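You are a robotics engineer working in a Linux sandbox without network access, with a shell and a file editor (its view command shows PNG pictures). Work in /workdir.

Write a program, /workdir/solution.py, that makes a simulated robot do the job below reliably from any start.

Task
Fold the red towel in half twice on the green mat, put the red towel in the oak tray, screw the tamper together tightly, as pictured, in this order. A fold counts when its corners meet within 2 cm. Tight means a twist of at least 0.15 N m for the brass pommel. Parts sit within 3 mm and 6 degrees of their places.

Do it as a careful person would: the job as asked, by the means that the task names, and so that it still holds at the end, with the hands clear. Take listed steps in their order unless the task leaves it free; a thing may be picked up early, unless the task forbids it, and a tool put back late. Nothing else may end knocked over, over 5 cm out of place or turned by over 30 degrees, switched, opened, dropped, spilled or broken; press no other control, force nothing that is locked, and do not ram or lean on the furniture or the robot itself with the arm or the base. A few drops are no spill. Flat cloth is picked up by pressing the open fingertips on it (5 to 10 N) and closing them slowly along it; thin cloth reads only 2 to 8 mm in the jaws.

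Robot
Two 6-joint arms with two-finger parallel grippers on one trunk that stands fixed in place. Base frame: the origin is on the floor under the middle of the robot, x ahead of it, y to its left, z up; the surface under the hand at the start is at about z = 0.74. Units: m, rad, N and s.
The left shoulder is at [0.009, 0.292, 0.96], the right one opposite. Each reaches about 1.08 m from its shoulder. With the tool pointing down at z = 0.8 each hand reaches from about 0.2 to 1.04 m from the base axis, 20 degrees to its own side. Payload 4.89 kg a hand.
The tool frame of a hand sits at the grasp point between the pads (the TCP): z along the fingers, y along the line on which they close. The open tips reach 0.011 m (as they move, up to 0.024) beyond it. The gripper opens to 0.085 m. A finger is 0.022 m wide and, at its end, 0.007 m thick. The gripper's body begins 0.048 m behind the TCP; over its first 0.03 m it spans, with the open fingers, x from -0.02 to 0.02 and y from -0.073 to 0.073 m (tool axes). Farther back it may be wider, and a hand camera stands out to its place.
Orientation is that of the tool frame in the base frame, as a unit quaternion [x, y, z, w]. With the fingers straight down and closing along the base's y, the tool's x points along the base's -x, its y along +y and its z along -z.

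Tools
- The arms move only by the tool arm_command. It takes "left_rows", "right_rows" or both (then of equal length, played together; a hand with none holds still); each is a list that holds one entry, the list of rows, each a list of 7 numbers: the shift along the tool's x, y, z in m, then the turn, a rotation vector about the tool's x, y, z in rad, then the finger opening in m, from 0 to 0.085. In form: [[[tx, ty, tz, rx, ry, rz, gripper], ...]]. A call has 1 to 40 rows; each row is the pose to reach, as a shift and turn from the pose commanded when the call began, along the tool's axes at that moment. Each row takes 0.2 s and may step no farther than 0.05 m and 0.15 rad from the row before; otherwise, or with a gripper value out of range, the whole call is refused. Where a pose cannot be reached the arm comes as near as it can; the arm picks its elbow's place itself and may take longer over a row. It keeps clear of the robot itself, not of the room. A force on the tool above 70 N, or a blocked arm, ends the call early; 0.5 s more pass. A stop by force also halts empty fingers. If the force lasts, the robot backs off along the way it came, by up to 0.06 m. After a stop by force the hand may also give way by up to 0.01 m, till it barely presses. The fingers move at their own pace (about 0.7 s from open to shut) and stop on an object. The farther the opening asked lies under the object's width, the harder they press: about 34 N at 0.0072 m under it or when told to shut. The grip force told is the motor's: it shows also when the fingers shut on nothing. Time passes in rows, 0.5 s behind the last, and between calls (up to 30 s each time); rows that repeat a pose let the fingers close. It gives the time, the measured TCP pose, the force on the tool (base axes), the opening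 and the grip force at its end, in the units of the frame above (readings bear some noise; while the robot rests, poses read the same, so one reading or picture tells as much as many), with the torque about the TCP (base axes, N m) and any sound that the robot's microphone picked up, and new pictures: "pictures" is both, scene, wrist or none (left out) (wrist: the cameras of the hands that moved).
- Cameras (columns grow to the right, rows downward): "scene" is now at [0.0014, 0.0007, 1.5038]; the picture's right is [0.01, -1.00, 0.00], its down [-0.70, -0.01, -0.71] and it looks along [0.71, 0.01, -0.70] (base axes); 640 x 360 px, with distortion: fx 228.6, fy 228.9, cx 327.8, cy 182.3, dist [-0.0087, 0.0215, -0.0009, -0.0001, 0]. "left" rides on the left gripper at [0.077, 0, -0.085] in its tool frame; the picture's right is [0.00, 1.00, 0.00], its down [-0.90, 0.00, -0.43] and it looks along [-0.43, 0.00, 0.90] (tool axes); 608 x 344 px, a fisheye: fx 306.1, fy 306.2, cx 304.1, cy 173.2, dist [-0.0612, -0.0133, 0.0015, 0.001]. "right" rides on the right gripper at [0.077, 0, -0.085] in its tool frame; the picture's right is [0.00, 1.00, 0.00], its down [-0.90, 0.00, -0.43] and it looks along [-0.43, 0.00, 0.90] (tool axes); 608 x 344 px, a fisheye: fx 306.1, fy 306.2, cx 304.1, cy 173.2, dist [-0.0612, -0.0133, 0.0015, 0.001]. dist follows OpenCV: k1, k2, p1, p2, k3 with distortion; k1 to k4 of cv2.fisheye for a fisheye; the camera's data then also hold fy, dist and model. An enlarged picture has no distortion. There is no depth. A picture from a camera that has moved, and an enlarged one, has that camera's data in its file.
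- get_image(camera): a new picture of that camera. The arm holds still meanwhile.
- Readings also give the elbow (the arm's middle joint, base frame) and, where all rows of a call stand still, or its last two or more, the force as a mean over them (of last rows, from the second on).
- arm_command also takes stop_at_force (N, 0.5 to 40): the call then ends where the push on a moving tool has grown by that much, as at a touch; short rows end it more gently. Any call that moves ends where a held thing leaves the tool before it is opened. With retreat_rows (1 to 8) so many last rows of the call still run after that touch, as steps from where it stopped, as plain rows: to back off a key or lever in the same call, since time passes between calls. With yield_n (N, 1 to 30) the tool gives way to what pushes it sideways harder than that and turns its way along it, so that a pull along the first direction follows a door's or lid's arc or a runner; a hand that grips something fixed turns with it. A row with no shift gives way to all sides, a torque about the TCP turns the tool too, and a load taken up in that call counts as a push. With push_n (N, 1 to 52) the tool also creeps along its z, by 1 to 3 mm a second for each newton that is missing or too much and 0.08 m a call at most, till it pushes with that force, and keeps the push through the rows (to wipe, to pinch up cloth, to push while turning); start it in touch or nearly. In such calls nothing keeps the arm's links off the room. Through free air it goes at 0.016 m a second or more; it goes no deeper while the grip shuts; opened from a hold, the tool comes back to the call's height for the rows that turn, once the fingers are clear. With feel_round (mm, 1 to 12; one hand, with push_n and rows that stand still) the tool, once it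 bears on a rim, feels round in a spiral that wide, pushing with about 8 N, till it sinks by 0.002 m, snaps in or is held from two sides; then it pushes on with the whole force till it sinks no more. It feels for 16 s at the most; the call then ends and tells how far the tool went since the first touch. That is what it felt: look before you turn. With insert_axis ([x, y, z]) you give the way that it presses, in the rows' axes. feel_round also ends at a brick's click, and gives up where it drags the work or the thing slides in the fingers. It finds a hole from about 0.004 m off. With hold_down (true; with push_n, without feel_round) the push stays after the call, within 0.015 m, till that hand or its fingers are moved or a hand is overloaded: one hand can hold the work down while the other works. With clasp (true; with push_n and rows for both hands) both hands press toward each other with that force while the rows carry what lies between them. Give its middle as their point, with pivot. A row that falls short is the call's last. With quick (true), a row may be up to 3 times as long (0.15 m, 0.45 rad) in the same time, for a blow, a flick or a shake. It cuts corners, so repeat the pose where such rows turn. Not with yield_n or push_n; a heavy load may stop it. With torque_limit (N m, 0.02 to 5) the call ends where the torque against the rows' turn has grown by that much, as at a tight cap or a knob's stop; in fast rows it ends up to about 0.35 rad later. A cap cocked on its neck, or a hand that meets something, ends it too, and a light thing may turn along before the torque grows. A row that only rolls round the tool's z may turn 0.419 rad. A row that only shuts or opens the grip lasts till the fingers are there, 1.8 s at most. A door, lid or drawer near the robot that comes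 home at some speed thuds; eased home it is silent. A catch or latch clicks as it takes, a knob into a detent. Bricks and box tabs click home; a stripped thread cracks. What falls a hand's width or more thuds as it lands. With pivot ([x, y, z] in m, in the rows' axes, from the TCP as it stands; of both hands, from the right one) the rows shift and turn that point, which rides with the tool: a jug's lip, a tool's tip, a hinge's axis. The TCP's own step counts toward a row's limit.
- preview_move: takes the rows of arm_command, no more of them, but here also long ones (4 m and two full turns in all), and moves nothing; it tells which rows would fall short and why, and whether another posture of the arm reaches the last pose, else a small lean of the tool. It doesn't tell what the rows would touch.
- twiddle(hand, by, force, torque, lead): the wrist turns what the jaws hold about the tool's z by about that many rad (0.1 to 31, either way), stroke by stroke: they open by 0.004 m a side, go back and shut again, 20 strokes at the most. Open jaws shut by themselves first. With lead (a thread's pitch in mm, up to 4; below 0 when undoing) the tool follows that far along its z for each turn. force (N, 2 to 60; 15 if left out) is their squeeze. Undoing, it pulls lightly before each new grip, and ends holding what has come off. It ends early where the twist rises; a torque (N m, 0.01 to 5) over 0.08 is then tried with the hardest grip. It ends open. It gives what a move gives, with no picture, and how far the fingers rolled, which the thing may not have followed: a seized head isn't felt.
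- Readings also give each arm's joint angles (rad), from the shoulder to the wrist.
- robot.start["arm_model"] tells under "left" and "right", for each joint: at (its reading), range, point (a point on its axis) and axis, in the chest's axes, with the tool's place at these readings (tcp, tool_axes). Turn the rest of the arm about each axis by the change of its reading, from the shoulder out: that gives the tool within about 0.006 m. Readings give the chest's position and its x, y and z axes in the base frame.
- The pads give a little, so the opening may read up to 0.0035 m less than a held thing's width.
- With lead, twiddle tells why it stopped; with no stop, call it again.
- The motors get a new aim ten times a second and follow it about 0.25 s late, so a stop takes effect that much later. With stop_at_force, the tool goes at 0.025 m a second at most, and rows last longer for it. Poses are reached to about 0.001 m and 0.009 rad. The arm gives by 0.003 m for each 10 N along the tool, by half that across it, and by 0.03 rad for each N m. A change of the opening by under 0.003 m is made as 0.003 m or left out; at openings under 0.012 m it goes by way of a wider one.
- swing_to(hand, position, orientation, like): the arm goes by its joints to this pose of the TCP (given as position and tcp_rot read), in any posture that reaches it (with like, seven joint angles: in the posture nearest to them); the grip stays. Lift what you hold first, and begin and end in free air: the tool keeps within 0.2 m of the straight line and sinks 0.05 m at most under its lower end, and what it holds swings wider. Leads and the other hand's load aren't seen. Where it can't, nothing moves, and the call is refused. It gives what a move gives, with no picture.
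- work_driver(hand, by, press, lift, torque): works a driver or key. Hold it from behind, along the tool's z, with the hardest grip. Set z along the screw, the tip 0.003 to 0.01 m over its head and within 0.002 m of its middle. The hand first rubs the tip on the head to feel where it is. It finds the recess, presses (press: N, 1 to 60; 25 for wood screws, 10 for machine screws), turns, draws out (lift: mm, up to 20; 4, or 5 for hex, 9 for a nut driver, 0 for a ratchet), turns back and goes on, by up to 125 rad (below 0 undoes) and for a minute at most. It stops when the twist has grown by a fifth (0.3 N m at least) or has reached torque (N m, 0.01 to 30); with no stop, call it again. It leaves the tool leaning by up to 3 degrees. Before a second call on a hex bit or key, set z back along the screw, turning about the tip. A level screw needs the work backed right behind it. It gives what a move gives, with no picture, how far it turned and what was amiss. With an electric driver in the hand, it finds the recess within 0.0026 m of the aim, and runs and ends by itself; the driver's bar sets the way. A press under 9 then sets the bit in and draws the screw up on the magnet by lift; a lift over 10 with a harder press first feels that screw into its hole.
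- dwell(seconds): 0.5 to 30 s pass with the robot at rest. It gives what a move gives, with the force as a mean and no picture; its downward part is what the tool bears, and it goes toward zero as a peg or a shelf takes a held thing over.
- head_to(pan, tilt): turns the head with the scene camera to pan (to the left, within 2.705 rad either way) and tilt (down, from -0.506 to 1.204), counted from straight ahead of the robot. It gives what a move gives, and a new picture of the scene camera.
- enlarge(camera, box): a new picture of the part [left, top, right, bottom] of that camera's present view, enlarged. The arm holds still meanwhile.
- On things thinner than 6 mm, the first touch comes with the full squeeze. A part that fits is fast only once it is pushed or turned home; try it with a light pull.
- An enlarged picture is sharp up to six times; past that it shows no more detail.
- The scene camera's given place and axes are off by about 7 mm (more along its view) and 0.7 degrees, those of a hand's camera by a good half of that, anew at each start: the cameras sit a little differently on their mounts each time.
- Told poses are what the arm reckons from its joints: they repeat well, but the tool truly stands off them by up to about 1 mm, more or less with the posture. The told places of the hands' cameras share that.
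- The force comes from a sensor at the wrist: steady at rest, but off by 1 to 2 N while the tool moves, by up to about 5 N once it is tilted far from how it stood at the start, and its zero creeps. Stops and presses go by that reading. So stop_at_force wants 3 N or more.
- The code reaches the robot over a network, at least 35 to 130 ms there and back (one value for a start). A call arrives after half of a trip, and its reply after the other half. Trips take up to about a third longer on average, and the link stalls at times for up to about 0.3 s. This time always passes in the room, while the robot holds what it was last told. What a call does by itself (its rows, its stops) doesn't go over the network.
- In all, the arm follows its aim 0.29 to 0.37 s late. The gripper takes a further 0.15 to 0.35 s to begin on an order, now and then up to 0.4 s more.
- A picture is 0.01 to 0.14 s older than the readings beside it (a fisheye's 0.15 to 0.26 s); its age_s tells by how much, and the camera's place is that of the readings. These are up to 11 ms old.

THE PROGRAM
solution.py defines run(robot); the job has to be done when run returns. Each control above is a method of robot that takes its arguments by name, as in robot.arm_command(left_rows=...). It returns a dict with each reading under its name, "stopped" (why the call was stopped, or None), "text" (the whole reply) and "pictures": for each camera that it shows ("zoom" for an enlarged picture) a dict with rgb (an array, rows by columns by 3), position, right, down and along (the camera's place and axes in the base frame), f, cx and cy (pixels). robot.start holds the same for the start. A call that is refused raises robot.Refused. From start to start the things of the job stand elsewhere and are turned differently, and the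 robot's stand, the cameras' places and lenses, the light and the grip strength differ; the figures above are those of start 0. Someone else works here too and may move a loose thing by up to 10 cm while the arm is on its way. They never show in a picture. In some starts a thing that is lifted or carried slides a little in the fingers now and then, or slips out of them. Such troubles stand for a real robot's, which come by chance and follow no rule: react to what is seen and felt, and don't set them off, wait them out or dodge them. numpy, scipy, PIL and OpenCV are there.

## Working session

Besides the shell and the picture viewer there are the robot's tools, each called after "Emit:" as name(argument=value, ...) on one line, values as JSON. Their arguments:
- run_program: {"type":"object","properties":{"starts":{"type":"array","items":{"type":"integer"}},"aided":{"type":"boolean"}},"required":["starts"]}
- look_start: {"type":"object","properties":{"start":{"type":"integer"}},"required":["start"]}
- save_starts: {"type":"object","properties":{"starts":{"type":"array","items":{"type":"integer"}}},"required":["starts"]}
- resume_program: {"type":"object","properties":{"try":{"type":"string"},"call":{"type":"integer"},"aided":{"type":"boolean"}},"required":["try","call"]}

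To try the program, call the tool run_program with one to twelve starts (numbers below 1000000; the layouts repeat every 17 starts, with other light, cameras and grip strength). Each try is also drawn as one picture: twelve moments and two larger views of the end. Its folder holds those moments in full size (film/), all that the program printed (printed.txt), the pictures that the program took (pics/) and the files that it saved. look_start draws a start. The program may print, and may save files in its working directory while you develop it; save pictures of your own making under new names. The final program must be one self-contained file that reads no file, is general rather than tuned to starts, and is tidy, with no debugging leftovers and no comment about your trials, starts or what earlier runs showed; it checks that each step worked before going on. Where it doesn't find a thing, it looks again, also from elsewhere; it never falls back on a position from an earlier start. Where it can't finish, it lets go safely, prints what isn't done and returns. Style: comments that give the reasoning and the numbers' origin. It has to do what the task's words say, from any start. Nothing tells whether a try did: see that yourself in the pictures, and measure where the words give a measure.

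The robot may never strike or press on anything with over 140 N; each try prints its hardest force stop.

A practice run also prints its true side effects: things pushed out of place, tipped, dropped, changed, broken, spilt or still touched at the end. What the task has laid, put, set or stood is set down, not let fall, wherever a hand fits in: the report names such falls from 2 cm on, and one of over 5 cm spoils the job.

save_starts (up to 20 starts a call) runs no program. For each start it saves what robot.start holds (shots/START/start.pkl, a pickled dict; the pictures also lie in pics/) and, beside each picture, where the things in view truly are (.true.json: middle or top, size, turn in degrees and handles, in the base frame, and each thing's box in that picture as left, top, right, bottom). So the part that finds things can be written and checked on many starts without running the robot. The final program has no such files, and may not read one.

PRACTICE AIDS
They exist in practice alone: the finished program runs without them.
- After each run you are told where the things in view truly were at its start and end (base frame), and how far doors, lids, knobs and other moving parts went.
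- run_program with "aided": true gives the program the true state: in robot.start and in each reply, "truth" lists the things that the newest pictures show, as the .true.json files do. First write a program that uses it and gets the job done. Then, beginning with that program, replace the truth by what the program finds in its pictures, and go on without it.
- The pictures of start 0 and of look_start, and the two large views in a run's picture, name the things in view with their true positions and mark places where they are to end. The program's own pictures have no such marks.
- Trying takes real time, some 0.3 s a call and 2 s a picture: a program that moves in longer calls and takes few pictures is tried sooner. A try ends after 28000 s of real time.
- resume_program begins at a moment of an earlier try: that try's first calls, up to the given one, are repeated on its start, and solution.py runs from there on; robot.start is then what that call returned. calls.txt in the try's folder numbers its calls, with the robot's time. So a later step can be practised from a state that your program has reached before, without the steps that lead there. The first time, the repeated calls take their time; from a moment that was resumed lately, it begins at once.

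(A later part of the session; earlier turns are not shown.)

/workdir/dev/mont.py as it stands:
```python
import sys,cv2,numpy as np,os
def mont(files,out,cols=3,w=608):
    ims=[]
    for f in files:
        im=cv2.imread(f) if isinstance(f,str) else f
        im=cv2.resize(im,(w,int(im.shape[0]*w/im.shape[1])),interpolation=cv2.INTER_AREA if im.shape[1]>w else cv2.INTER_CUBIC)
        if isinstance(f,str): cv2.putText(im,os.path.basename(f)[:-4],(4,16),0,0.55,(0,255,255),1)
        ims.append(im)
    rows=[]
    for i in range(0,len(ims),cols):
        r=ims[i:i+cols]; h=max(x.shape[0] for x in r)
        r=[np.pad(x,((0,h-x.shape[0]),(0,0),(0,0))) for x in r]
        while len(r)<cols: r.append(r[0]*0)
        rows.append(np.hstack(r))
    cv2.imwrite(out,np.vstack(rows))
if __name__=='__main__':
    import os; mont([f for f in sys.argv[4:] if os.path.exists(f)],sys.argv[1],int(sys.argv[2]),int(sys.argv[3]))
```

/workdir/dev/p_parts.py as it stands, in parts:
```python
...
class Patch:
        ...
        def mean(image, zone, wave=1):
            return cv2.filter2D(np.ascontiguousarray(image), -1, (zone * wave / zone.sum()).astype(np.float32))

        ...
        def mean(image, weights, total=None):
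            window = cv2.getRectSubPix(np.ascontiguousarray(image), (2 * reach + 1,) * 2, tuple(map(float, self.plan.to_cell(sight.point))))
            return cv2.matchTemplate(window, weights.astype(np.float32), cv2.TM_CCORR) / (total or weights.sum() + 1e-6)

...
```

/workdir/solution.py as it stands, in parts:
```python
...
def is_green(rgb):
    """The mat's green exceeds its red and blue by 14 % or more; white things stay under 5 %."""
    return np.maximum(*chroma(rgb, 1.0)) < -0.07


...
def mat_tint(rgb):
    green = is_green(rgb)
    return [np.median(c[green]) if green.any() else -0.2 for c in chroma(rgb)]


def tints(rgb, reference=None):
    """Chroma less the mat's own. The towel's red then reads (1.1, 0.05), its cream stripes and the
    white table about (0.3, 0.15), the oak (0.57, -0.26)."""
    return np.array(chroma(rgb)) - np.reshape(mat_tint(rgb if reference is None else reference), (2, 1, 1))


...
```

```bash
cd /workdir; grep -v "preview" runs/081_start191/log.txt | sed -n '38,100p' | cut -c1-230; ls runs/081_start191 | grep -E "_w|tray"
```

```text
  pair [0.886, 0.155] [0.763, -0.156] 0.0 1.0 hem 0.678 cost 0.319 [-0.44, 2.17]
  refine left [0.886, 0.155] [0.886, 0.149] yaw -0.444 nod 0.0
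  refine right [0.763, -0.156] [0.764, -0.155] yaw 2.173 nod 0.0
[124s] pinched [[696,53,743],[869,-186,787],[790,-136,754],[849,130,760]] 0.47 [172,99,298,273,211,318] w 2.4 2.0 
[128s] lifted [[753,133,897],[734,-200,892],[733,-167,1104],[735,121,1084]] 0.21 [188,215,334,289,365,374] w 2.4 2.0 
[130s] taut [[749,143,895],[754,-197,878],[733,-196,1103],[728,136,1080]] 0.11 [186,226,340,333,398,390] w 2.4 2.0 STOP stopped in row 8 (left hand): the force on the tool changed by as much as was asked; the commanded p
  span 0.328 length 0.219
[137s] laid [[674,149,743],[657,-201,745],[873,-195,751],[860,141,747]] 0.85 [186,216,350,336,397,398] w 2.8 2.4 
[143s] look [[674,149,743],[657,-201,746],[898,-205,752],[914,128,760]] 0.96 [242,241,350,333,419,418] w 85.2 40.0 
  sheet 0.979 box [255, 362] -0.07 d [247, 244] w [359, 356] [675, 152] 2 [652, -206] 5 [922, 136] 1 [897, -218] 6
[157s] ironed [[674,149,743],[657,-201,746],[902,-208,748],[915,130,752]] 0.96 [242,245,350,338,424,420] w 65.2 65.2 
[159s] look [[674,149,743],[657,-201,746],[902,-208,748],[915,130,752]] 0.96 [242,245,350,338,424,420] w 85.2 40.0 
  sheet 0.981 box [254, 361] -0.06 d [246, 246] w [359, 350] [673, 153] 3 [652, -206] 4 [919, 134] 0 [899, -215] 3
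  ridges [(-0.06, 0.28), (-0.06, 0.21)]
[176s] pinched [[666,138,743],[651,-182,747],[894,-211,748],[911,131,755]] 0.93 [245,245,320,342,417,407] w 0.0 2.0 
[189s] pinched [[667,138,743],[654,-183,747],[900,-195,748],[908,116,762]] 0.92 [243,246,321,311,406,393] w 1.6 2.0 
  free True
[196s] taut [[654,-155,797],[652,-148,797],[674,88,805],[618,58,813]] 0.08 [217,237,7,64,244,209] w 1.6 2.0 STOP stopped in row 4 (right hand): the force on the tool changed by as much as was asked; the commanded 
[201s] on mat [[670,-162,749],[671,-158,748],[674,88,743],[679,80,761]] 0.48 [242,246,4,20,250,238] w 1.6 2.0 
  lengths [0.166, 0.166]
[208s] laid [[603,-165,739],[603,-159,737],[608,85,728],[603,80,749]] 0.48 [245,244,6,22,250,239] w 1.6 2.0 
[214s] look [[603,-165,739],[603,-159,737],[608,85,728],[603,79,749]] 0.5 [244,244,6,22,250,238] w 85.2 40.0 
  sheet 0.503 box [181, 253] -0.01 d [180, 179] w [249, 250] [601, 85] 9 [598, -164] 4 [781, 83] 1 [778, -166] 2
  slant 0.008 dd 0.001 endoff 0.001 short 0.003
  pitch 0.45
[224s] clamped [[606,-163,757],[607,-158,756],[606,84,729],[604,77,753]] 0.5 [240,244,5,25,249,235] w 85.2 2.8 
  far -2.947 0.0
[236s] pinched [[607,-163,759],[607,-158,756],[609,82,729],[608,74,754]] 0.48 [237,242,6,26,247,232] w 2.4 2.8 
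  twist 0.0
  free True
[243s] over [[610,76,762],[616,77,769],[608,81,730],[609,78,754]] 0.24 [8,40,9,24,32,17] w 2.8 2.8 
[245s] open [[615,81,763],[618,82,764],[608,82,730],[609,78,754]] 0.25 [11,35,3,24,34,14] w 21.6 21.6 
[247s] free [[611,82,749],[614,83,750],[608,82,730],[608,80,742]] 0.25 [8,21,3,12,19,10] w 21.6 21.6 
[261s] ironed [[611,82,750],[613,80,751],[608,82,730],[608,80,743]] 0.25 [8,22,3,13,20,9] w 65.6 21.6 
[264s] look [[611,82,750],[613,80,751],[608,82,730],[608,80,743]] 0.25 [8,22,3,13,20,9] w 85.2 39.6 
  sheet 0.256 box [182, 133] -0.06 d [178, 176] w [127, 125] [608, 85] 4 [599, -41] 4 [786, 84] 4 [775, -41] 0
  top layer [-5.094, -4.63]
  tray 0.9629999995231628 [0.86, 0.291] 0.0 true [0.862, 0.291, 0.746] -89.0
  tray 0.9049999713897705 [0.86, 0.291] 0.0 true [0.862, 0.291, 0.746] -89.0
  pitch 0.45
[280s] clamped [[615,82,760],[613,81,760],[607,79,748],[610,80,755]] 0.25 [7,14,2,8,15,6] w 4.4 39.6 
[284s] hangs [[841,68,966],[840,67,968],[825,62,961],[835,66,966]] 0.09 [6,17,2,12,18,5] w 4.4 39.6 
[288s] laid [[693,81,769],[692,80,771],[680,57,760],[687,79,768]] 0.21 [6,28,2,24,29,6] w 4.4 39.6 
[289s] open [[696,82,771],[698,80,773],[680,56,762],[690,79,770]] 0.22 [7,32,3,26,32,9] w 25.2 39.6 
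[291s] shut [[694,82,769],[693,81,771],[679,56,761],[689,80,769]] 0.21 [5,30,2,27,31,5] w 4.4 39.6 
[297s] over tray [[940,339,991],[938,338,993],[918,330,985],[932,337,992]] 0.1 [8,23,3,17,25,6] w 4.4 39.6 
  tray 0.6169999837875366 [0.862, 0.293] 0.0 true [0.862, 0.291, 0.746] -89.0
[302s] laid [[790,351,772],[788,350,773],[777,346,765],[784,348,773]] 0.22 [7,14,2,11,16,4] w 4.4 39.6 
[303s] open [[793,352,774],[793,350,777],[779,347,766],[786,349,775]] 0.22 [8,18,4,12,17,7] w 25.2 39.6 
[306s] free [[781,355,757],[781,353,758],[776,353,747],[774,352,751]] 0.22 [10,12,2,5,11,10] w 25.2 39.6 
  tray 0.9359999895095825 [0.86, 0.291] 0.0 true [0.862, 0.291, 0.746] -89.0
  tray 0.8759999871253967 [0.862, 0.293] 0.0 true [0.862, 0.291, 0.746] -89.0
[312s] look [[781,355,757],[781,353,758],[776,353,747],[774,352,751]] 0.22 [10,12,2,5,11,10] w 85.2 39.6 
  sheet 0.254 box [202, 126] 0.05 d [191, 205] w [120, 112] [761, 364] 10 [766, 244] 8 [952, 360] 2 [971, 249] 17
MISHAP the towel does not lie folded in the tray
[318s] look [[781,355,757],[781,353,758],[776,353,747],[774,352,751]] 0.22 [10,12,2,5,11,10] w 84.8 39.6 
  sheet 0.107 box [190, 54] 0.0 d [270, 262] w [53, 61] [730, 309] 51 [738, 257] 43 [1001, 309] 32 [1000, 248] 45
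[319s] look [[781,355,757],[781,353,758],[776,353,747],[774,352,751]] 0.22 [10,12,2,5,11,10] w 84.8 39.6 
[322s] look [[781,355,757],[781,353,758],[776,353,747],[774,352,751]] 0.22 [10,12,2,5,11,10] w 84.8 39.6 
  tray 0.9599999785423279 [0.86, 0.291] 0.0 true [0.862, 0.291, 0.746] -89.0
  tray 0.8880000114440918 [0.862, 0.291] 0.0 true [0.862, 0.291, 0.746] -89.0
[341s] pinched [[788,369,758],[781,339,757],[781,368,747],[780,367,752]] 0.22 [10,31,31,5,13,28] w 2.0 39.6 
  one hand left
d014_w.jpg
d015_tray.jpg
d016_tray.jpg
d017_tray.jpg
d018_tray.jpg
d019_tray.jpg
d021_w.jpg
d025_tray.jpg
d026_tray.jpg
```

```bash
cd /workdir; python3 dev/mont.py /tmp/m.jpg 3 420 runs/081_start191/d014_w.jpg runs/081_start191/d021_w.jpg runs/081_start191/d020_top.jpg $(ls runs/081_start193/*_w.jpg | head -3); ls runs/081_start187/*_w.jpg
```

```text
runs/081_start187/d012_w.jpg
runs/081_start187/d017_w.jpg
runs/081_start187/d020_w.jpg
```

View /tmp/m.jpg

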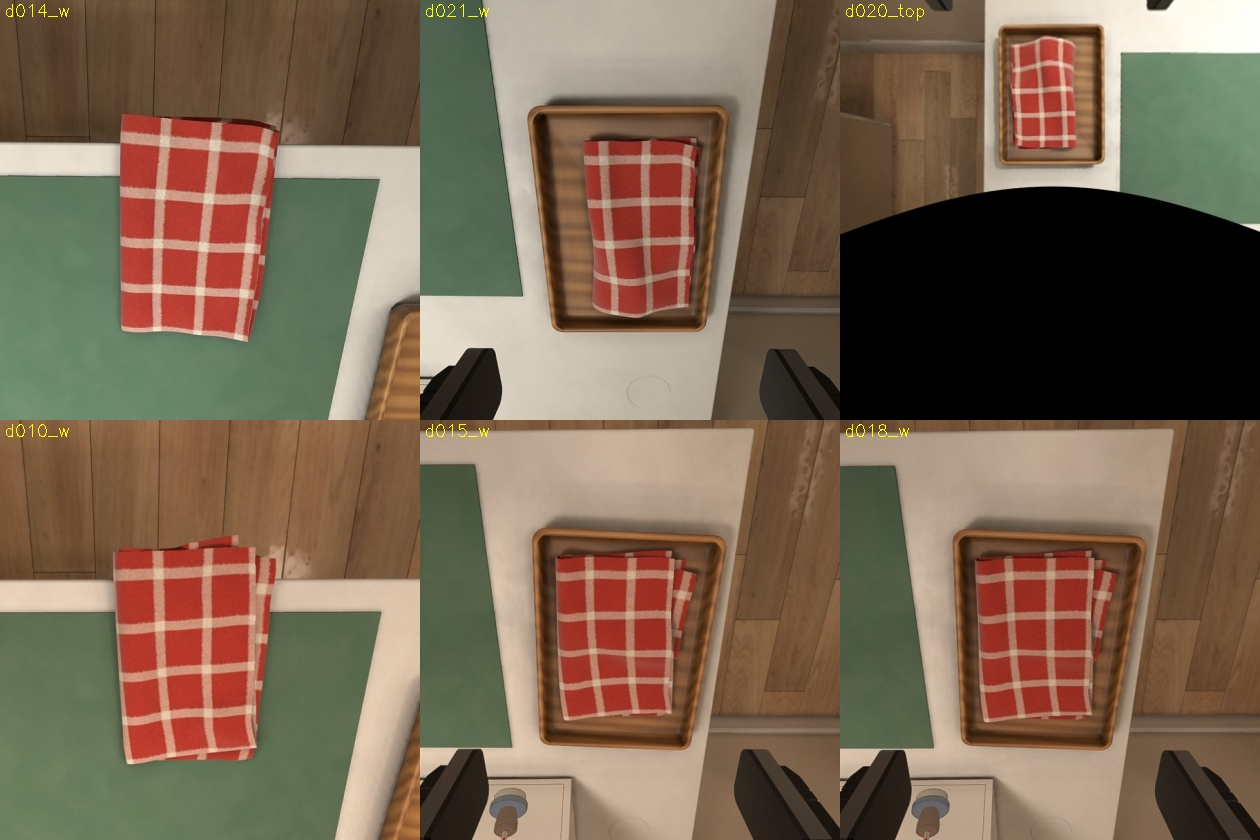

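```bash
cd /workdir; awk '/one hand/{f=1} f' runs/081_start193/log.txt | grep -v "preview" | sed -n '20,48p' | cut -c1-200; grep -E "ridges" runs/081_start193/log.txt;  tail -32 runs/081_start193/log.txt | grep -v preview| cut -c1-200; grep preview runs/081_start193/log.txt | sed -n 1,8p | cut -c1-170
```

```text
[361s] lifted [[784,-139,1103],[785,181,1112],[785,196,877],[782,-154,871]] 0.18 [232,235,320,350,404,413] w 1.5 1.5 
[363s] taut [[784,-155,1104],[785,197,1112],[801,196,877],[780,-153,869]] 0.07 [235,236,352,350,418,426] w 1.5 1.5 STOP stopped in row 6 (left hand): the force on the tool changed by as much as was as
  span 0.33 length 0.234
[370s] laid [[929,-151,754],[931,179,769],[716,207,743],[701,-147,746]] 0.96 [228,218,330,354,417,400] w 1.5 1.5 
[377s] look [[944,-159,748],[956,183,744],[717,206,743],[702,-147,746]] 0.98 [242,240,342,353,430,416] w 85.1 39.5 
  sheet 0.985 box [249, 361] -0.05 d [237, 244] w [359, 352] [719, 207] 3 [701, -151] 3 [956, 188] 4 [945, -163] 2
[391s] ironed [[945,-159,744],[959,184,743],[718,206,743],[702,-147,746]] 0.98 [243,242,343,353,430,419] w 65.0 65.4 
[394s] look [[945,-159,744],[959,184,743],[718,206,743],[702,-147,746]] 0.98 [243,242,343,353,430,419] w 85.1 39.9 
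  sheet 0.99 box [247, 362] -0.05 d [242, 249] w [359, 350] [719, 207] 2 [699, -150] 4 [961, 186] 4 [948, -163] 6
  ridges [(-0.05, 0.35), (-0.05, 0.28)]
MISHAP the hands could not get there
[411s] look [[945,-159,744],[959,184,743],[718,206,743],[702,-147,746]] 0.98 [243,242,343,353,430,419] w 84.7 39.9 
  sheet 0.991 box [249, 361] -0.05 d [243, 248] w [359, 350] [719, 207] 2 [699, -151] 4 [962, 186] 4 [947, -164] 3
[423s] ironed [[946,-160,743],[960,182,743],[718,206,743],[702,-147,746]] 0.98 [244,243,342,353,431,418] w 65.4 65.0 
[426s] look [[946,-160,743],[960,182,743],[718,206,743],[702,-147,746]] 0.98 [244,243,342,353,431,418] w 85.1 39.9 
  sheet 0.992 box [249, 361] -0.05 d [243, 249] w [359, 346] [719, 207] 2 [699, -151] 4 [962, 183] 3 [948, -163] 3
  ridges [(-0.05, 0.35), (-0.05, 0.28)]
MISHAP the hands could not get there
[440s] look [[946,-160,743],[960,182,743],[718,206,743],[702,-147,746]] 0.98 [244,243,342,353,431,418] w 84.7 39.9 
  sheet 0.997 box [250, 362] -0.05 d [244, 250] w [360, 348] [719, 207] 3 [699, -152] 5 [962, 183] 3 [949, -165] 4
[452s] ironed [[946,-159,743],[960,181,743],[718,206,743],[702,-147,746]] 0.99 [244,243,340,353,430,417] w 65.7 65.0 
[455s] look [[946,-159,743],[960,181,743],[718,206,743],[702,-147,746]] 0.99 [244,243,340,353,430,417] w 85.1 39.9 
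  sheet 0.996 box [250, 361] -0.05 d [245, 249] w [359, 346] [719, 208] 2 [699, -150] 5 [963, 182] 3 [949, -162] 3
  ridges [(-0.05, 0.35), (-0.05, 0.28)]
MISHAP the hands could not get there
[469s] look [[946,-159,743],[960,181,743],[718,206,743],[702,-147,746]] 0.99 [244,243,340,353,430,417] w 85.1 39.9 
  sheet 0.992 box [249, 361] -0.05 d [244, 249] w [360, 345] [720, 207] 2 [699, -152] 5 [963, 181] 3 [948, -164] 4
[484s] ironed [[947,-160,743],[960,180,743],[718,206,743],[703,-148,746]] 0.99 [244,243,340,354,432,417] w 65.4 65.0 
[486s] look [[947,-160,743],[960,180,743],[718,206,743],[703,-148,746]] 0.99 [244,243,340,354,432,417] w 85.1 39.9 
  ridges [(0.06, 0.42), (0.06, 0.35)]
  ridges [(-0.05, 0.35), (-0.05, 0.28)]
  ridges [(-0.05, 0.35), (-0.05, 0.28)]
  ridges [(-0.05, 0.35), (-0.05, 0.28)]
  ridges [(-0.05, 0.35), (-0.05, 0.28)]
  ridges [(-0.04, 0.35), (-0.04, 0.28)]
  ridges [(-0.04, 0.35), (-0.04, 0.28)]
  ridges [(-0.04, 0.35), (-0.04, 0.28)]
  ridges [(-0.04, 0.35), (-0.04, 0.28)]
[576s] look [[949,-159,743],[960,177,743],[718,205,743],[705,-149,746]] 0.98 [244,244,336,354,431,414] w 85.1 39.9 
  sheet 0.982 box [249, 360] -0.04 d [242, 248] w [359, 340] [720, 206] 2 [703, -153] 5 [961, 177] 1 [951, -162] 3
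  ridges [(-0.04, 0.35), (-0.04, 0.28)]
MISHAP the hands could not get there
[591s] look [[949,-159,743],[960,177,743],[718,205,743],[705,-149,746]] 0.98 [244,244,336,354,431,414] w 85.1 39.9 
  sheet 0.983 box [249, 362] -0.04 d [243, 245] w [359, 340] [719, 206] 3 [703, -153] 5 [961, 177] 2 [948, -162] 1
[603s] ironed [[949,-159,743],[958,175,743],[718,205,743],[705,-149,746]] 0.98 [244,242,334,354,431,411] w 65.7 65.7 
[605s] look [[949,-159,743],[958,175,743],[718,205,743],[705,-149,746]] 0.98 [244,242,334,354,431,411] w 85.1 39.5 
  sheet 0.976 box [248, 360] -0.04 d [241, 247] w [358, 336] [719, 205] 2 [702, -152] 5 [958, 174] 1 [950, -162] 4
  ridges [(-0.04, 0.35), (-0.04, 0.28)]
HARDSTOP 616.8 stopped in row 12 (left hand): the arm was blocked (arm near the other arm); the commanded pose is now the measured one
[625s] pinched [[949,-159,743],[958,175,743],[718,205,743],[705,-149,746]] 0.98 [244,242,334,354,431,411] w 0.0 0.0 
[633s] pinched [[949,-159,743],[958,175,743],[718,205,743],[705,-149,746]] 0.98 [244,242,334,354,431,411] w 0.0 0.0 
HARDSTOP 633.5 stopped in row 1 (left hand): the arm was blocked (arm near the other arm); the commanded pose is now the measured one
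[642s] pinched [[938,-158,743],[951,181,743],[706,182,743],[701,-127,746]] 0.92 [239,245,339,309,412,397] w 0.0 1.9 
[651s] pinched [[938,-158,743],[951,181,743],[706,182,743],[701,-127,746]] 0.92 [239,245,339,309,412,397] w 0.0 1.9 
MISHAP the towel's hems were not caught
  one hand right
[659s] hangs [[842,118,941],[824,218,930],[839,76,1021],[812,162,1030]] 0.16 [104,169,102,91,90,115] w 39.9 1.9 
  length 0.228
[670s] look [[844,113,743],[782,159,743],[796,12,746],[809,39,750]] 0.42 [82,148,77,30,112,123] w 84.7 39.9 
  sheet 0.432 box [197, 247] -0.47 d [180, 178] w [126, 228] [779, 161] 3 [740, 41] 1 [936, 70] 0 [812, -122] 1
TROUBLE cap
   preview: right hand would fall short: row 8 (row 8: the arm would meet the other arm; short by 0.011 m and 0.017 rad; another posture of the arm reaches the la
   preview: right hand would fall short: row 14 (row 14: the arm would meet the other arm; short by 0.011 m and 0.017 rad; another posture of the arm reaches the 
   preview: left hand would fall short: row 12, 13, 14 (row 12: the arm would meet the other arm; short by 0.014 m and 0.017 rad; another posture of the arm reach
   preview: right hand would fall short: row 11 (row 11: the arm would meet the other arm; short by 0.006 m and 0.017 rad; another posture of the arm reaches the 
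   preview: right hand would fall short: row 20 (row 20: the arm would meet the other arm; short by 0.007 m and 0.017 rad; another posture of the arm reaches the 
   preview: left hand would fall short: row 19, 20 (row 19: the arm would meet the other arm; short by 0.004 m and 0.0 rad; another posture of the arm reaches the
   preview: right hand would fall short: row 8 (row 8: the arm would meet the other arm; short by 0.022 m and 0.017 rad; another posture of the arm reaches the la
   preview: right hand would fall short: row 14 (row 14: the arm would meet the other arm; short by 0.013 m and 0.017 rad; another posture of the arm reaches the 
```

```bash
cd /workdir; for s in 191 194 196; do echo == $s; grep -B9 -A3 -m1 "SLIP" runs/081_start$s/log.txt | cut -c1-200; done; echo; grep -B7 "MISHAP a finger" runs/081_start194/log.txt | cut -c1-200; echo; tail -22 runs/081_start185/log.txt | cut -c1-200
```

```text
== 191
   preview: right hand would fall short: row 17 (row 17: the arm would meet the other arm; short by 0.017 m and 0.157 rad; no clear posture reaches the last pose 
   preview: right hand would fall short: row 17 (row 17: the arm would meet the other arm; short by 0.017 m and 0.157 rad; no clear posture reaches the last pose 
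   preview: right hand would fall short: row 17 (row 17: the arm would meet the other arm; short by 0.017 m and 0.157 rad; no clear posture reaches the last pose 
[456s] ironed [[900,-203,743],[900,133,744],[664,151,747],[662,-192,756]] 0.96 [239,237,336,343,425,403] w 84.8 65.2 
[461s] look [[900,-203,743],[900,133,744],[664,151,747],[662,-192,756]] 0.96 [239,237,336,343,425,403] w 84.8 40.4 
  sheet 0.985 box [250, 362] -0.03 d [248, 240] w [354, 349] [664, 157] 3 [658, -197] 2 [912, 141] 9 [899, -207] 3
  ridges [(-0.03, 0.21), (-0.03, 0.14)]
[473s] pinched [[896,-195,743],[894,135,744],[657,138,747],[660,-170,767]] 0.94 [239,237,330,309,410,385] w 1.6 2.4 
  free True
[477s] SLIP [[638,-75,746],[571,-69,718],[648,-197,818],[688,-160,821]] 0.15 [124,180,73,55,142,180] w 0.0 2.4 STOP stopped in row 19 (left hand): the held thing left the tool; the commanded pose is n
MISHAP the towel slipped out of the fingers
  one hand right
[486s] hangs [[777,144,930],[776,158,938],[770,66,1027],[832,58,1042]] 0.14 [152,128,16,64,125,155] w 40.0 2.4 
== 194
  sheet 0.966 box [247, 357] 0.0 d [242, 229] w [356, 341] [616, 193] 5 [628, -162] 1 [859, 189] 9 [858, -152] 6
[139s] ironed [[621,188,744],[627,-162,743],[864,-139,743],[859,183,747]] 0.96 [238,238,350,322,407,416] w 65.5 65.5 
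[141s] look [[621,188,744],[627,-162,743],[864,-139,743],[859,183,747]] 0.96 [238,238,350,322,407,416] w 85.3 40.5 
  sheet 0.978 box [252, 357] 0.0 d [249, 238] w [355, 347] [619, 192] 3 [631, -162] 1 [868, 192] 9 [870, -155] 13
  pair [0.621, 0.189] [0.628, -0.16] 1.5 1.5 hem 1.0 cost 0.046 [-2.35, 2.32]
  refine left [0.621, 0.189] [0.621, 0.186] yaw -2.346 nod 0.0
  refine right [0.628, -0.16] [0.629, -0.16] yaw 2.316 nod 0.0
[154s] pinched [[645,164,755],[654,-140,754],[864,-139,743],[857,183,747]] 0.92 [213,210,304,322,374,382] w 1.5 2.7 
[158s] lifted [[685,167,1102],[685,-136,1101],[674,-146,881],[687,173,882]] 0.09 [220,221,303,319,383,379] w 1.5 2.7 
[160s] SLIP [[684,201,1102],[760,276,785],[674,184,743],[633,255,893]] 0.09 [222,133,334,171,360,168] w 1.5 0.0 STOP stopped in row 7 (right hand): the held thing left the tool; the commanded pose is 
MISHAP the towel slipped out of the fingers
  one hand left
[168s] hangs [[725,-124,1183],[776,-106,850],[684,-56,776],[662,-85,981]] 0.09 [215,128,337,208,415,175] w 1.5 40.0 
== 196
  sheet 0.979 box [250, 363] 0.09 d [242, 230] w [360, 350] [598, 156] 1 [623, -202] 3 [840, 177] 2 [851, -172] 9
[286s] ironed [[834,174,747],[860,-161,750],[626,-201,743],[593,148,742]] 0.98 [242,237,336,351,429,408] w 64.8 64.8 
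[288s] look [[834,174,747],[860,-161,750],[626,-201,743],[593,148,742]] 0.98 [242,237,336,351,429,408] w 84.7 40.1 
  sheet 0.995 box [251, 362] 0.09 d [244, 247] w [360, 354] [598, 156] 1 [623, -202] 3 [842, 175] 4 [869, -178] 15
  pair [0.837, 0.176] [0.862, -0.164] 1.0 0.0 hem 0.975 cost 0.04 [-0.69, 1.02]
  refine left [0.837, 0.176] [0.836, 0.174] yaw -0.686 nod 0.0
  refine right [0.862, -0.164] [0.86, -0.16] yaw 1.016 nod 0.0
[300s] pinched [[815,149,757],[832,-145,764],[631,-201,743],[597,148,743]] 0.95 [218,210,295,351,396,376] w 1.9 2.4 
[304s] lifted [[685,164,1105],[684,-139,1108],[697,-176,885],[710,166,871]] 0.21 [235,226,303,343,405,387] w 1.9 2.4 
[306s] SLIP [[710,-27,822],[683,-163,1107],[631,-299,949],[679,-197,754]] 0.19 [186,215,317,225,310,355] w 0.5 2.4 STOP stopped in row 7 (left hand): the force on the tool changed by as much as was as
MISHAP the towel slipped out of the fingers
  one hand right
[313s] hangs [[807,107,883],[721,132,1191],[678,131,970],[712,138,799]] 0.13 [131,225,321,174,157,392] w 40.3 2.4 

[460s] laid [[827,-116,767],[781,111,768],[619,240,745],[603,-97,745]] 0.87 [226,208,232,337,413,275] w 2.7 2.0 
[466s] look [[839,-122,749],[781,101,758],[619,240,745],[603,-97,745]] 0.89 [237,214,231,337,424,267] w 85.3 40.0 
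  sheet 0.896 box [249, 358] -0.05 d [108, 240] w [360, 380] [618, 248] 11 [601, -111] 11 [727, 236] 21 [841, -126] 1
  pair [0.614, 0.213] [0.604, -0.098] 0.81 0.51 hem 1.0 cost 0.008 [-1.96, 2.1]
  refine left [0.614, 0.213] [0.625, 0.239] yaw -1.957 nod 0.0
  refine right [0.604, -0.098] [0.603, -0.094] yaw 2.102 nod 0.0
  touched [np.float64(0.02426893544558617), np.float64(0.021568935445586246)]
MISHAP a finger met something beside the towel
[480s] look [[839,-122,749],[781,101,758],[619,240,745],[603,-97,745]] 0.89 [237,214,231,337,424,267] w 85.3 40.0 
  sheet 0.896 box [249, 357] -0.05 d [115, 241] w [360, 378] [618, 249] 13 [601, -111] 11 [733, 236] 22 [843, -125] 1
  pair [0.614, 0.212] [0.604, -0.098] 0.015 0.0 hem 1.0 cost 0.008 [-1.99, 2.1]
  refine left [0.614, 0.212] [0.625, 0.237] yaw -1.986 nod 0.0
  refine right [0.604, -0.098] [0.603, -0.094] yaw 2.095 nod 0.0
  touched [np.float64(0.023968935445586204), np.float64(0.021668935445586235)]
MISHAP a finger met something beside the towel

[458s] look [[617,189,748],[612,-160,743],[812,-156,745],[808,180,753]] 0.88 [191,200,349,336,396,393] w 85.3 40.3 
  sheet 0.895 box [225, 366] -0.0 d [215, 230] w [363, 361] [615, 195] 3 [601, -167] 13 [831, 196] 0 [831, -164] 1
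  unflop
[471s] ironed [[622,191,748],[618,-157,743],[855,-151,753],[855,188,746]] 0.99 [233,237,348,339,414,419] w 80.3 80.3 
[474s] look [[622,191,748],[618,-157,743],[855,-151,753],[855,188,746]] 0.99 [233,237,348,339,414,419] w 85.3 40.3 
  sheet 1.002 box [252, 365] -0.0 d [244, 251] w [360, 354] [619, 196] 3 [613, -164] 8 [864, 197] 8 [864, -157] 4
[486s] ironed [[622,190,749],[618,-157,743],[857,-151,753],[858,190,745]] 1.0 [236,239,347,341,414,422] w 65.5 65.3 
[488s] look [[622,190,749],[618,-157,743],[857,-151,753],[858,190,745]] 1.0 [236,239,347,341,414,422] w 85.3 40.3 
  sheet 1.002 box [251, 367] -0.01 d [247, 251] w [359, 355] [618, 196] 2 [612, -163] 8 [866, 201] 8 [863, -154] 2
  ridges [(-0.01, 0.0), (-0.01, 0.0)]
[506s] pinched [[615,175,749],[622,-146,743],[861,-137,752],[853,179,745]] 0.92 [238,239,321,316,397,399] w 2.3 2.9 
  free True
[512s] taut [[588,-97,807],[596,-86,803],[626,135,802],[595,136,805]] 0.07 [233,223,14,31,235,222] w 2.3 2.9 STOP stopped in row 4 (left hand): the force on the tool changed by as much as was asked; t
[517s] on mat [[632,-98,759],[625,-94,754],[627,148,743],[628,138,747]] 0.48 [236,242,9,11,247,232] w 2.3 2.9 
  lengths [0.165, 0.162]
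[524s] laid [[556,-100,753],[551,-96,747],[554,146,734],[554,136,740]] 0.48 [236,242,9,12,247,232] w 2.3 2.9 
[530s] look [[556,-100,753],[551,-96,748],[554,146,733],[554,136,740]] 0.5 [236,242,8,12,247,232] w 85.3 40.0 
  sheet 0.482 box [182, 252] 0.02 d [177, 182] w [233, 229] [548, 135] 4 [550, -97] 6 [726, 142] 0 [732, -86] 0
MISHAP the first fold is askew
[535s] look [[556,-100,753],[551,-96,748],[554,146,733],[554,136,740]] 0.5 [236,242,8,12,247,232] w 85.3 40.0 
  sheet 0.503 box [181, 256] 0.02 d [179, 184] w [253, 249] [545, 147] 15 [547, -105] 9 [725, 144] 0 [731, -105] 2
TROUBLE cap
```

```bash
cd /workdir; ls runs/081_start185/k*.png | tail -2; python3 dev/mont.py /tmp/m.jpg 3 420 $(ls runs/081_start185/d*_top.jpg | tail -2) runs/081_start187/d012_w.jpg runs/081_start187/d017_w.jpg runs/081_start187/d020_w.jpg; tail -32 runs/081_start187/log.txt | cut -c1-170
```

```text
runs/081_start185/k033.png
runs/081_start185/k034.png
[214s] pinched [[609,-153,761],[606,-148,755],[607,89,739],[609,81,757]] 0.49 [234,238,8,20,243,229] w 2.3 2.3 
  twist 0.2
  free True
[221s] over [[602,87,760],[606,88,768],[607,90,739],[610,87,757]] 0.25 [9,29,9,18,22,12] w 2.3 2.6 
[223s] open [[609,90,757],[609,89,762],[607,90,739],[609,87,756]] 0.26 [3,23,5,17,18,6] w 22.4 21.5 
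[226s] free [[608,91,752],[606,89,755],[607,90,739],[608,89,750]] 0.26 [3,16,4,11,13,5] w 22.4 21.5 
[240s] ironed [[608,90,753],[607,88,754],[607,90,739],[608,89,751]] 0.26 [2,15,2,12,14,3] w 64.7 21.5 
[244s] look [[608,90,753],[607,88,754],[607,90,739],[608,89,751]] 0.26 [2,15,2,12,14,3] w 84.8 40.9 
  sheet 0.254 box [182, 128] -0.03 d [177, 176] w [122, 126] [604, 92] 2 [599, -29] 3 [782, 93] 4 [775, -32] 1
  top layer [-4.684, -3.84]
  tray 0.9350000023841858 [0.774, 0.307] 0.0 true [0.775, 0.306, 0.746] -90.0
  pitch 0.45
[258s] clamped [[610,91,756],[609,87,762],[609,89,750],[607,90,751]] 0.25 [6,12,7,2,6,12] w 4.3 40.9 
[263s] hangs [[834,78,966],[839,73,971],[830,75,962],[830,76,964]] 0.08 [5,13,9,2,6,12] w 4.3 40.9 
[267s] laid [[687,90,768],[691,86,774],[679,72,756],[683,87,763]] 0.23 [7,26,8,17,23,14] w 4.3 40.9 
[268s] open [[693,89,773],[692,84,777],[681,73,756],[691,89,771]] 0.23 [3,26,6,24,26,8] w 25.1 40.9 
[270s] shut [[689,89,770],[689,84,775],[679,73,756],[684,88,765]] 0.23 [7,24,7,18,23,12] w 4.3 40.9 
[276s] over tray [[848,351,994],[848,346,998],[842,350,988],[842,351,990]] 0.09 [7,12,6,2,9,11] w 4.3 40.9 
  tray 0.6380000114440918 [0.774, 0.307] 0.0 true [0.775, 0.306, 0.746] -90.0
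[281s] laid [[699,365,775],[700,360,779],[690,346,760],[695,364,770]] 0.24 [6,26,6,21,26,11] w 4.3 40.9 
[283s] open [[701,365,777],[702,360,781],[692,343,761],[699,365,774]] 0.24 [4,28,6,26,29,9] w 25.1 40.9 
[286s] free [[697,379,764],[694,374,767],[690,363,747],[695,380,761]] 0.25 [4,23,7,23,24,9] w 25.1 40.9 
  tray 0.9089999794960022 [0.774, 0.307] 0.0 true [0.775, 0.306, 0.746] -90.0
[290s] look [[697,379,764],[694,374,767],[690,363,747],[695,380,761]] 0.25 [4,23,7,23,24,9] w 85.1 40.9 
  sheet 0.256 box [194, 130] -0.01 d [166, 192] w [126, 124] [702, 381] 0 [670, 259] 12 [868, 379] 6 [863, 255] 3
  room 0.016 0.774 0.0
[302s] ironed [[695,381,753],[692,376,756],[690,354,747],[693,381,750]] 0.26 [4,24,7,27,28,8] w 65.3 40.3 
  tray 0.8920000195503235 [0.772, 0.307] 0.0 true [0.774, 0.307, 0.746] -91.0
[305s] look [[695,381,753],[692,376,756],[690,354,747],[693,381,750]] 0.26 [4,24,7,27,28,8] w 85.1 40.9 
  sheet 0.258 box [187, 130] -0.01 d [176, 174] w [125, 130] [693, 383] 1 [684, 258] 0 [870, 381] 9 [858, 251] 1
[305s] END [[695,381,753],[692,376,756],[690,354,747],[693,381,750]] 0.26 [4,24,7,27,28,8] w 85.1 40.9 
DONE
```

View /tmp/m.jpg

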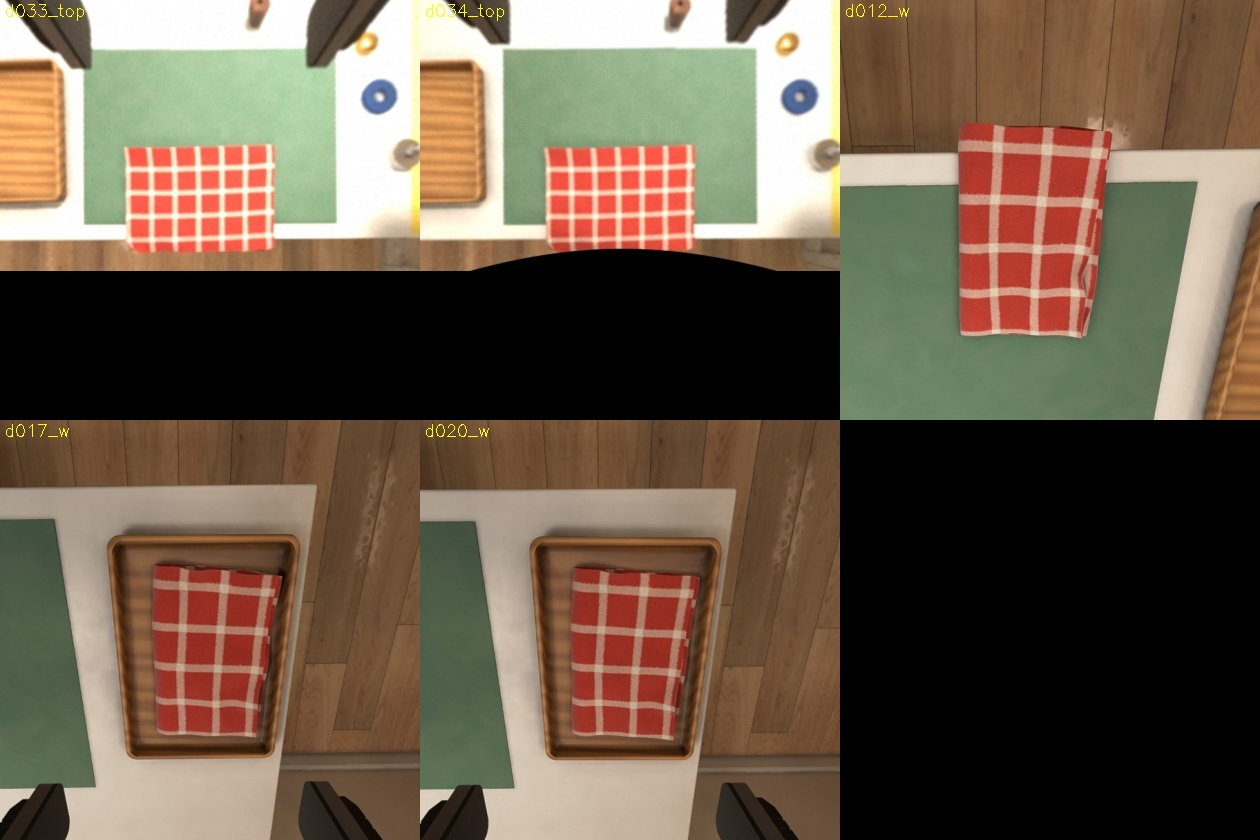

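```bash
cd /workdir; cat dev/exp19.txt; cat dev/cases.txt dev/variants.txt; cat dev/carry.py; ls runs | grep -E "^07[5-9]"; python3 dev/carry.py $(ls -d runs/07[5-9]*) 2>&1 | cut -c1-220 | tail -40
```

```text
def which(robot,names):
    t=robot.start['clock']
    return min(names,key=lambda n:min(abs(float(l.split()[1])-t)+abs(int(l.split()[0])-names[n])*1000 for l in open(f'/workdir/runs/{n}/calls.txt') if l[0].isdigit()))
CASES=eval(open('/workdir/dev/cases.txt').read())
def run(robot):
    name=which(robot,CASES); cell=from_log(robot,name); arms,mat=cell.arms,cell.mat
    variants=eval(open('/workdir/dev/variants.txt').read()); VAR.update(variants[claim()%len(variants)]); LOG('VAR',name,VAR)
    packet=Sheet(look_down(cell,-0.1))
    try:
        carry_to_tray(cell,packet,find_tray(cell),VAR['inset']); check_in_tray(cell)
    except Mishap as m: LOG('MISHAP',m)
{'069_start148':126,'069_start150':126,'074_start164':167,'069_start158':92}
[{'inset':0.044,'aside':(0.012,0.012)},{'inset':0.044,'aside':(0,0.008)},{'inset':0.036,'aside':(0,0.008)}]
import sys,re,ast,numpy as np,itertools
for d in sys.argv[1:]:
    L=open(d+'/log.txt').read().split('\n'); out=[]; order=None
    for l in L:
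        if l.startswith('VAR'): out.append(l[4:].replace("'bite': 0.036, ",'').replace("'",''))
        elif l.startswith('MISHAP'): out.append(l)
        elif m:=re.match(r'\[\d+s\] (look|clamped|hangs|laid|shut|over tray|free) (\[\[.*?\]\])',l):
            C=np.array(ast.literal_eval(m[2])); order=np.argsort(C[:,2]) if order is None else order
            out.append(m[1][:2]+' %d,%d,%d'%tuple(C[order[0]]-C[order[1]]))
        elif m:=re.match(r'\s+sheet \S+ box \[.*?\] (\S+) d (\[.*?\]) w (\[.*?\])',l): out.append(' '.join(m.groups()).replace(', ',','))
    print(d[5:8],' | '.join(out),'md',int(max(np.linalg.norm((a-b)[:2]) for a,b in itertools.combinations(C,2))))
075_start164
076_start164
077_start164
078_start164
079_start164
075 074_start164 {depth: 0.024, aside: 0.008, inset: 0.044, pic: 1} | lo -1,-11,-9 | 0.04 [180,172] [125,127] | cl -2,-17,-12 | MISHAP a hand was stopped while it carried the towel md 20
076 074_start164 {aside: (0, 0.008), inset: 0.044, trace: 1} | lo -1,-11,-9 | 0.04 [182,171] [126,126] | cl -2,-17,-13 | la -5,-17,-10 | sh -7,-16,-12 | ov -12,-17,-11 | la -7,-16,-12 | fr -3,-8,-4 | lo -3,-8,-4 | -0.05 
077 074_start164 {aside: (0.012, 0.012), inset: 0.044} | lo -1,-11,-9 | 0.04 [182,171] [126,126] | cl -2,-17,-12 | ha -9,-17,-8 | la -5,-17,-10 | sh -4,-16,-10 | ov -9,-15,-8 | la -5,-16,-9 | fr -3,-7,-4 | lo -3,-7,-4 | 
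078 074_start164 {aside: (0, 0.008), inset: 0.044} | lo -1,-11,-9 | 0.04 [180,173] [125,126] | cl -4,-16,-10 | ha -10,-16,-5 | la -7,-15,-8 | sh -7,-15,-10 | ov -10,-14,-6 | la -8,-14,-10 | fr -5,-8,-4 | lo -5,-8,-4 | -0
079 074_start164 {aside: (0, 0.008), inset: 0.036} | lo -1,-11,-9 | 0.04 [182,171] [126,126] | cl -3,-7,1 | ha -1,-6,3 | la -1,-6,2 | sh -1,-7,1 | ov -2,-7,1 | la -1,-6,1 | fr -4,-6,-2 | lo -4,-6,-2 | -0.03 [175,173] [12
```

```bash
cd /workdir; cat > /tmp/t.py <<'E'
import sys,glob,cv2,numpy as np
sys.path.insert(0,'/workdir')
import os; os.chdir('/tmp')
from solution import *
for d in sorted(glob.glob('/workdir/runs/08[01]_*')):
    f=sorted(glob.glob(d+'/k*.png'))[1]
    rgb=cv2.imread(f)[...,::-1]; print(d[-7:],np.round(mat_tint(rgb),2), np.round(np.median(rgb[is_green(rgb)],0)),end=' | ')
print()
for n in (33,34):
    rgb=cv2.imread(f'/workdir/runs/081_start185/k0{n}.png')[...,::-1]; red,blue=tints(rgb); print(mat_tint(rgb)); r=310
    print(np.round(red[r,205:235],2)); print(rgb[r,205:235,0])
E
python3 /tmp/t.py
```

```text
tart173 [-0.19 -0.29] [ 83. 100.  74.] | tart174 [-0.16 -0.32] [ 96. 113.  81.] | tart175 [-0.2  -0.23] [ 83. 101.  80.] | tart176 [-0.15 -0.32] [ 93. 109.  78.] | tart177 [-0.18 -0.24] [100. 120.  94.] | tart178 [-0.17 -0.26] [ 90. 106.  81.] | tart179 [-0.15 -0.25] [120. 140. 108.] | tart180 [-0.19 -0.26] [ 96. 117.  89.] | tart181 [-0.19 -0.31] [ 87. 105.  76.] | tart182 [-0.19 -0.28] [115. 140. 105.] | tart183 [-0.14 -0.29] [84. 98. 72.] | tart184 [-0.2 -0.2] [105. 129. 106.] | tart185 [-0.17 -0.24] [163. 194. 152.] | tart186 [-0.14 -0.3 ] [ 94. 109.  80.] | tart187 [-0.17 -0.25] [108. 129.  99.] | tart188 [-0.19 -0.28] [123. 148. 111.] | tart189 [-0.19 -0.28] [106. 129.  96.] | tart190 [-0.18 -0.28] [80. 97. 73.] | tart191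 [-0.23 -0.23] [107. 135. 106.] | tart192 [-0.17 -0.29] [101. 119.  88.] | tart193 [-0.15 -0.29] [105. 122.  91.] | tart194 [-0.17 -0.26] [106. 126.  96.] | tart195 [-0.18 -0.24] [115. 139. 109.] | tart196 [-0.2  -0.26] [81. 99. 76.] | 
[np.float32(-0.17375517), np.float32(-0.24163485)]
[-0.02 -0.02 -0.01  0.    0.04  0.09  0.16  0.22  0.26  0.27  0.28  0.29
  0.31  0.37  0.46  0.59  0.74  0.89  1.02  1.1   1.13  1.15  1.14  1.13
  1.13  1.13  1.13  1.14  1.14  1.13]
[140 138 137 137 139 149 166 196 222 246 252 255 255 255 254 253 249 246
 246 249 251 251 253 255 255 253 253 255 253 253]
[np.float32(-0.17503095), np.float32(-0.24333811)]
[-0.02 -0.02 -0.01  0.    0.04  0.1   0.17  0.25  0.32  0.36  0.38  0.4
  0.43  0.49  0.59  0.73  0.89  1.04  1.15  1.21  1.24  1.25  1.25  1.26
  1.25  1.25  1.25  1.25  1.25  1.25]
[126 124 121 120 124 132 148 177 208 231 247 255 255 255 254 251 244 237
 238 241 243 243 244 245 245 245 246 246 247 247]
```

```bash
cd /workdir; cat > dev/carry2.py <<'E'
import sys,re,ast,numpy as np,itertools
for d in sys.argv[1:]:
    L=open(d+'/log.txt').read().split('\n'); S=[]
    for l in L:
        if m:=re.match(r'\[\d+s\] (look|clamped|hangs|laid|open|shut|over tray|free|ironed|combed|low) (\[\[.*?\]\])',l): S.append((m[1],np.array(ast.literal_eval(m[2]))))
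    for i in range(len(S)-1):
        if S[i][0]=='clamped' and S[i+1][0]=='hangs':
            order=np.argsort(S[i][1][:,2]); out=[]
            # bottom layer: lowest when free
            seq=S[i:]; n=next((k for k,(t,_) in enumerate(seq) if t=='ironed'),len(seq)-1); seq=seq[:n+1][:12]
            fr=[C for t,C in seq if t=='free']; b=np.argmin(fr[0][:,2]) if fr else order[0]
            for t,C in seq:
                if t=='look': continue
                o=np.delete(C,b,0).mean(0); out.append(t[:2]+'%3d,%3d,%3d'%tuple(C[b]-o))
            print(d[5:8],d[-3:],b,'|'.join(out),'md',int(max(np.linalg.norm((a-b)[:2]) for a,b in itertools.combinations(seq[-1][1],2))))
E
python3 dev/carry2.py runs/069_* runs/074_* runs/080_* runs/081_*
```

```text
080 173 1 cl  5, -1,-16|ha -6,  1,-15|la -2,  1,-16|op -8, -7,-23|sh  1, -4,-19|ov -3, -4,-18|la  0, -3,-18|op -7, -7,-23|fr-16,  2,-18|ir-17,  0,-17 md 20
080 175 2 cl  1,  6, -9|ha -8,  9, -9|la-15,  2,-19|op-14,  1,-19|sh-10,  2,-16|ov -5,  7, -8|la -3,  6,-10|op -7,  5,-11|fr  0,  6, -9|ir  0,  5, -8 md 9
080 176 2 cl  3,  8, -7|ha -1,  8, -7|la -8, -5,-17|op -8,  0,-19|sh -7, -4,-19|ov  1,  9, -9|la -7, -7,-19|op -6, -5,-21|fr  2, -1,-22|ir  2,-19, -4 md 27
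080 177 2 cl -8, -4,-10|ha-15, -5, -2|la-15,-17, -9|op-17,-16,-10|sh-14,-15, -9|ov-15, -4, -3|la-13, -4, -7|op-13, -5, -6|fr -8,  0,-10|ir -6, -1, -7 md 9
080 179 2 cl -2,  2,-15|ha-11,  2,-11|la -4,  5, -9|op -9,  6,-15|sh -3,  4,-11|ov-10,  1,-12|la -4,  3,-12|op-10,  4,-16|fr  1,  8,-12|ir  2,  7,-10 md 12
080 180 1 cl -3, -6, -1|ha -4, -6,  0|la -4, -6, -1|op -5, -6, -2|sh -3, -5,  0|ov -4, -5,  0|la -4, -6, -1|op -6, -6, -1|fr -6, -4, -6|ir -7, -4, -5 md 18
080 182 2 cl-10,  0, -7|ha-12,  0,  1|la-14, -5, -3|op-18, -7, -8|sh-12, -9, -4|ov-12,  0,  1|la-12,  0, -2|op-13,  4, -2|fr-11,  6, -7 md 29
080 184 1 cl  0, -6, -8|ha -7, -7, -7|la -2, -6, -6|op -7, -6,-12|sh -2, -5, -7|ov -7, -6, -8|la -4, -5, -8|op -9, -6,-14|fr -5, -2, -9|ir -3, -3, -7 md 9
081 186 1 cl  3,-14,-19|ha-10,-18,-16|la -6,-15,-18|op -5,-16,-21|sh -6,-16,-19|ov-13,-17,-16|la -8,-15,-18|op -7,-16,-20|fr -1, -2, -9|ir  0, -1, -9 md 14
081 187 2 cl  0,  0, -6|ha -4,  0, -5|la -8,-15,-12|op-11,-14,-17|sh -8,-14,-14|ov -4,  0, -6|la -8,-17,-14|op -8,-20,-16|fr -5,-14,-17|ir -3,-25, -6 md 27
081 190 1 cl  3,  5, -8|ha -3,  4, -8|la -2,  5,-11|op  0,  4,-12|sh  0,  5,-12|ov -3,  5,-10|la -1,  5,-12|op  0,  4,-10|fr  1,  3, -3|ir  1,  3, -3 md 10
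081 191 2 cl -5, -2,-10|ha-13, -5, -5|la-10,-23, -9|op-14,-24, -9|sh-13,-25, -8|ov-18, -8, -7|la-10, -3, -7|op-11, -3, -9|fr -2,  0, -8 md 7
081 192 2 cl  2,  3,-14|ha -7,  4,-12|la -9,  0,-18|op-12, -2,-21|sh -7,  0,-18|ov -6,  5,-12|la -6,  1,-17|op-11,  1,-21|fr  7,  7,-17|ir  9,  1,-12 md 11
081 193 1 cl  2,  3, -4|ha -1,  3, -4|la  0,  2, -4|op -9,  1,-13|sh  0,  6, -6|ov -1,  6, -5|la  1,  6, -5|op-10,  1,-14|fr  0,  6, -9|ir  0,  7, -8 md 32
081 195 1 cl  0, -3,-18|ha-10, -3,-14|la -2, -1,-14|op -2,  0,-17|sh -3, -2,-16|ov-10, -4,-16|la -7, -6,-19|op -7, -4,-19|fr  1,  1, -6|ir  2,  1, -6 md 7
```

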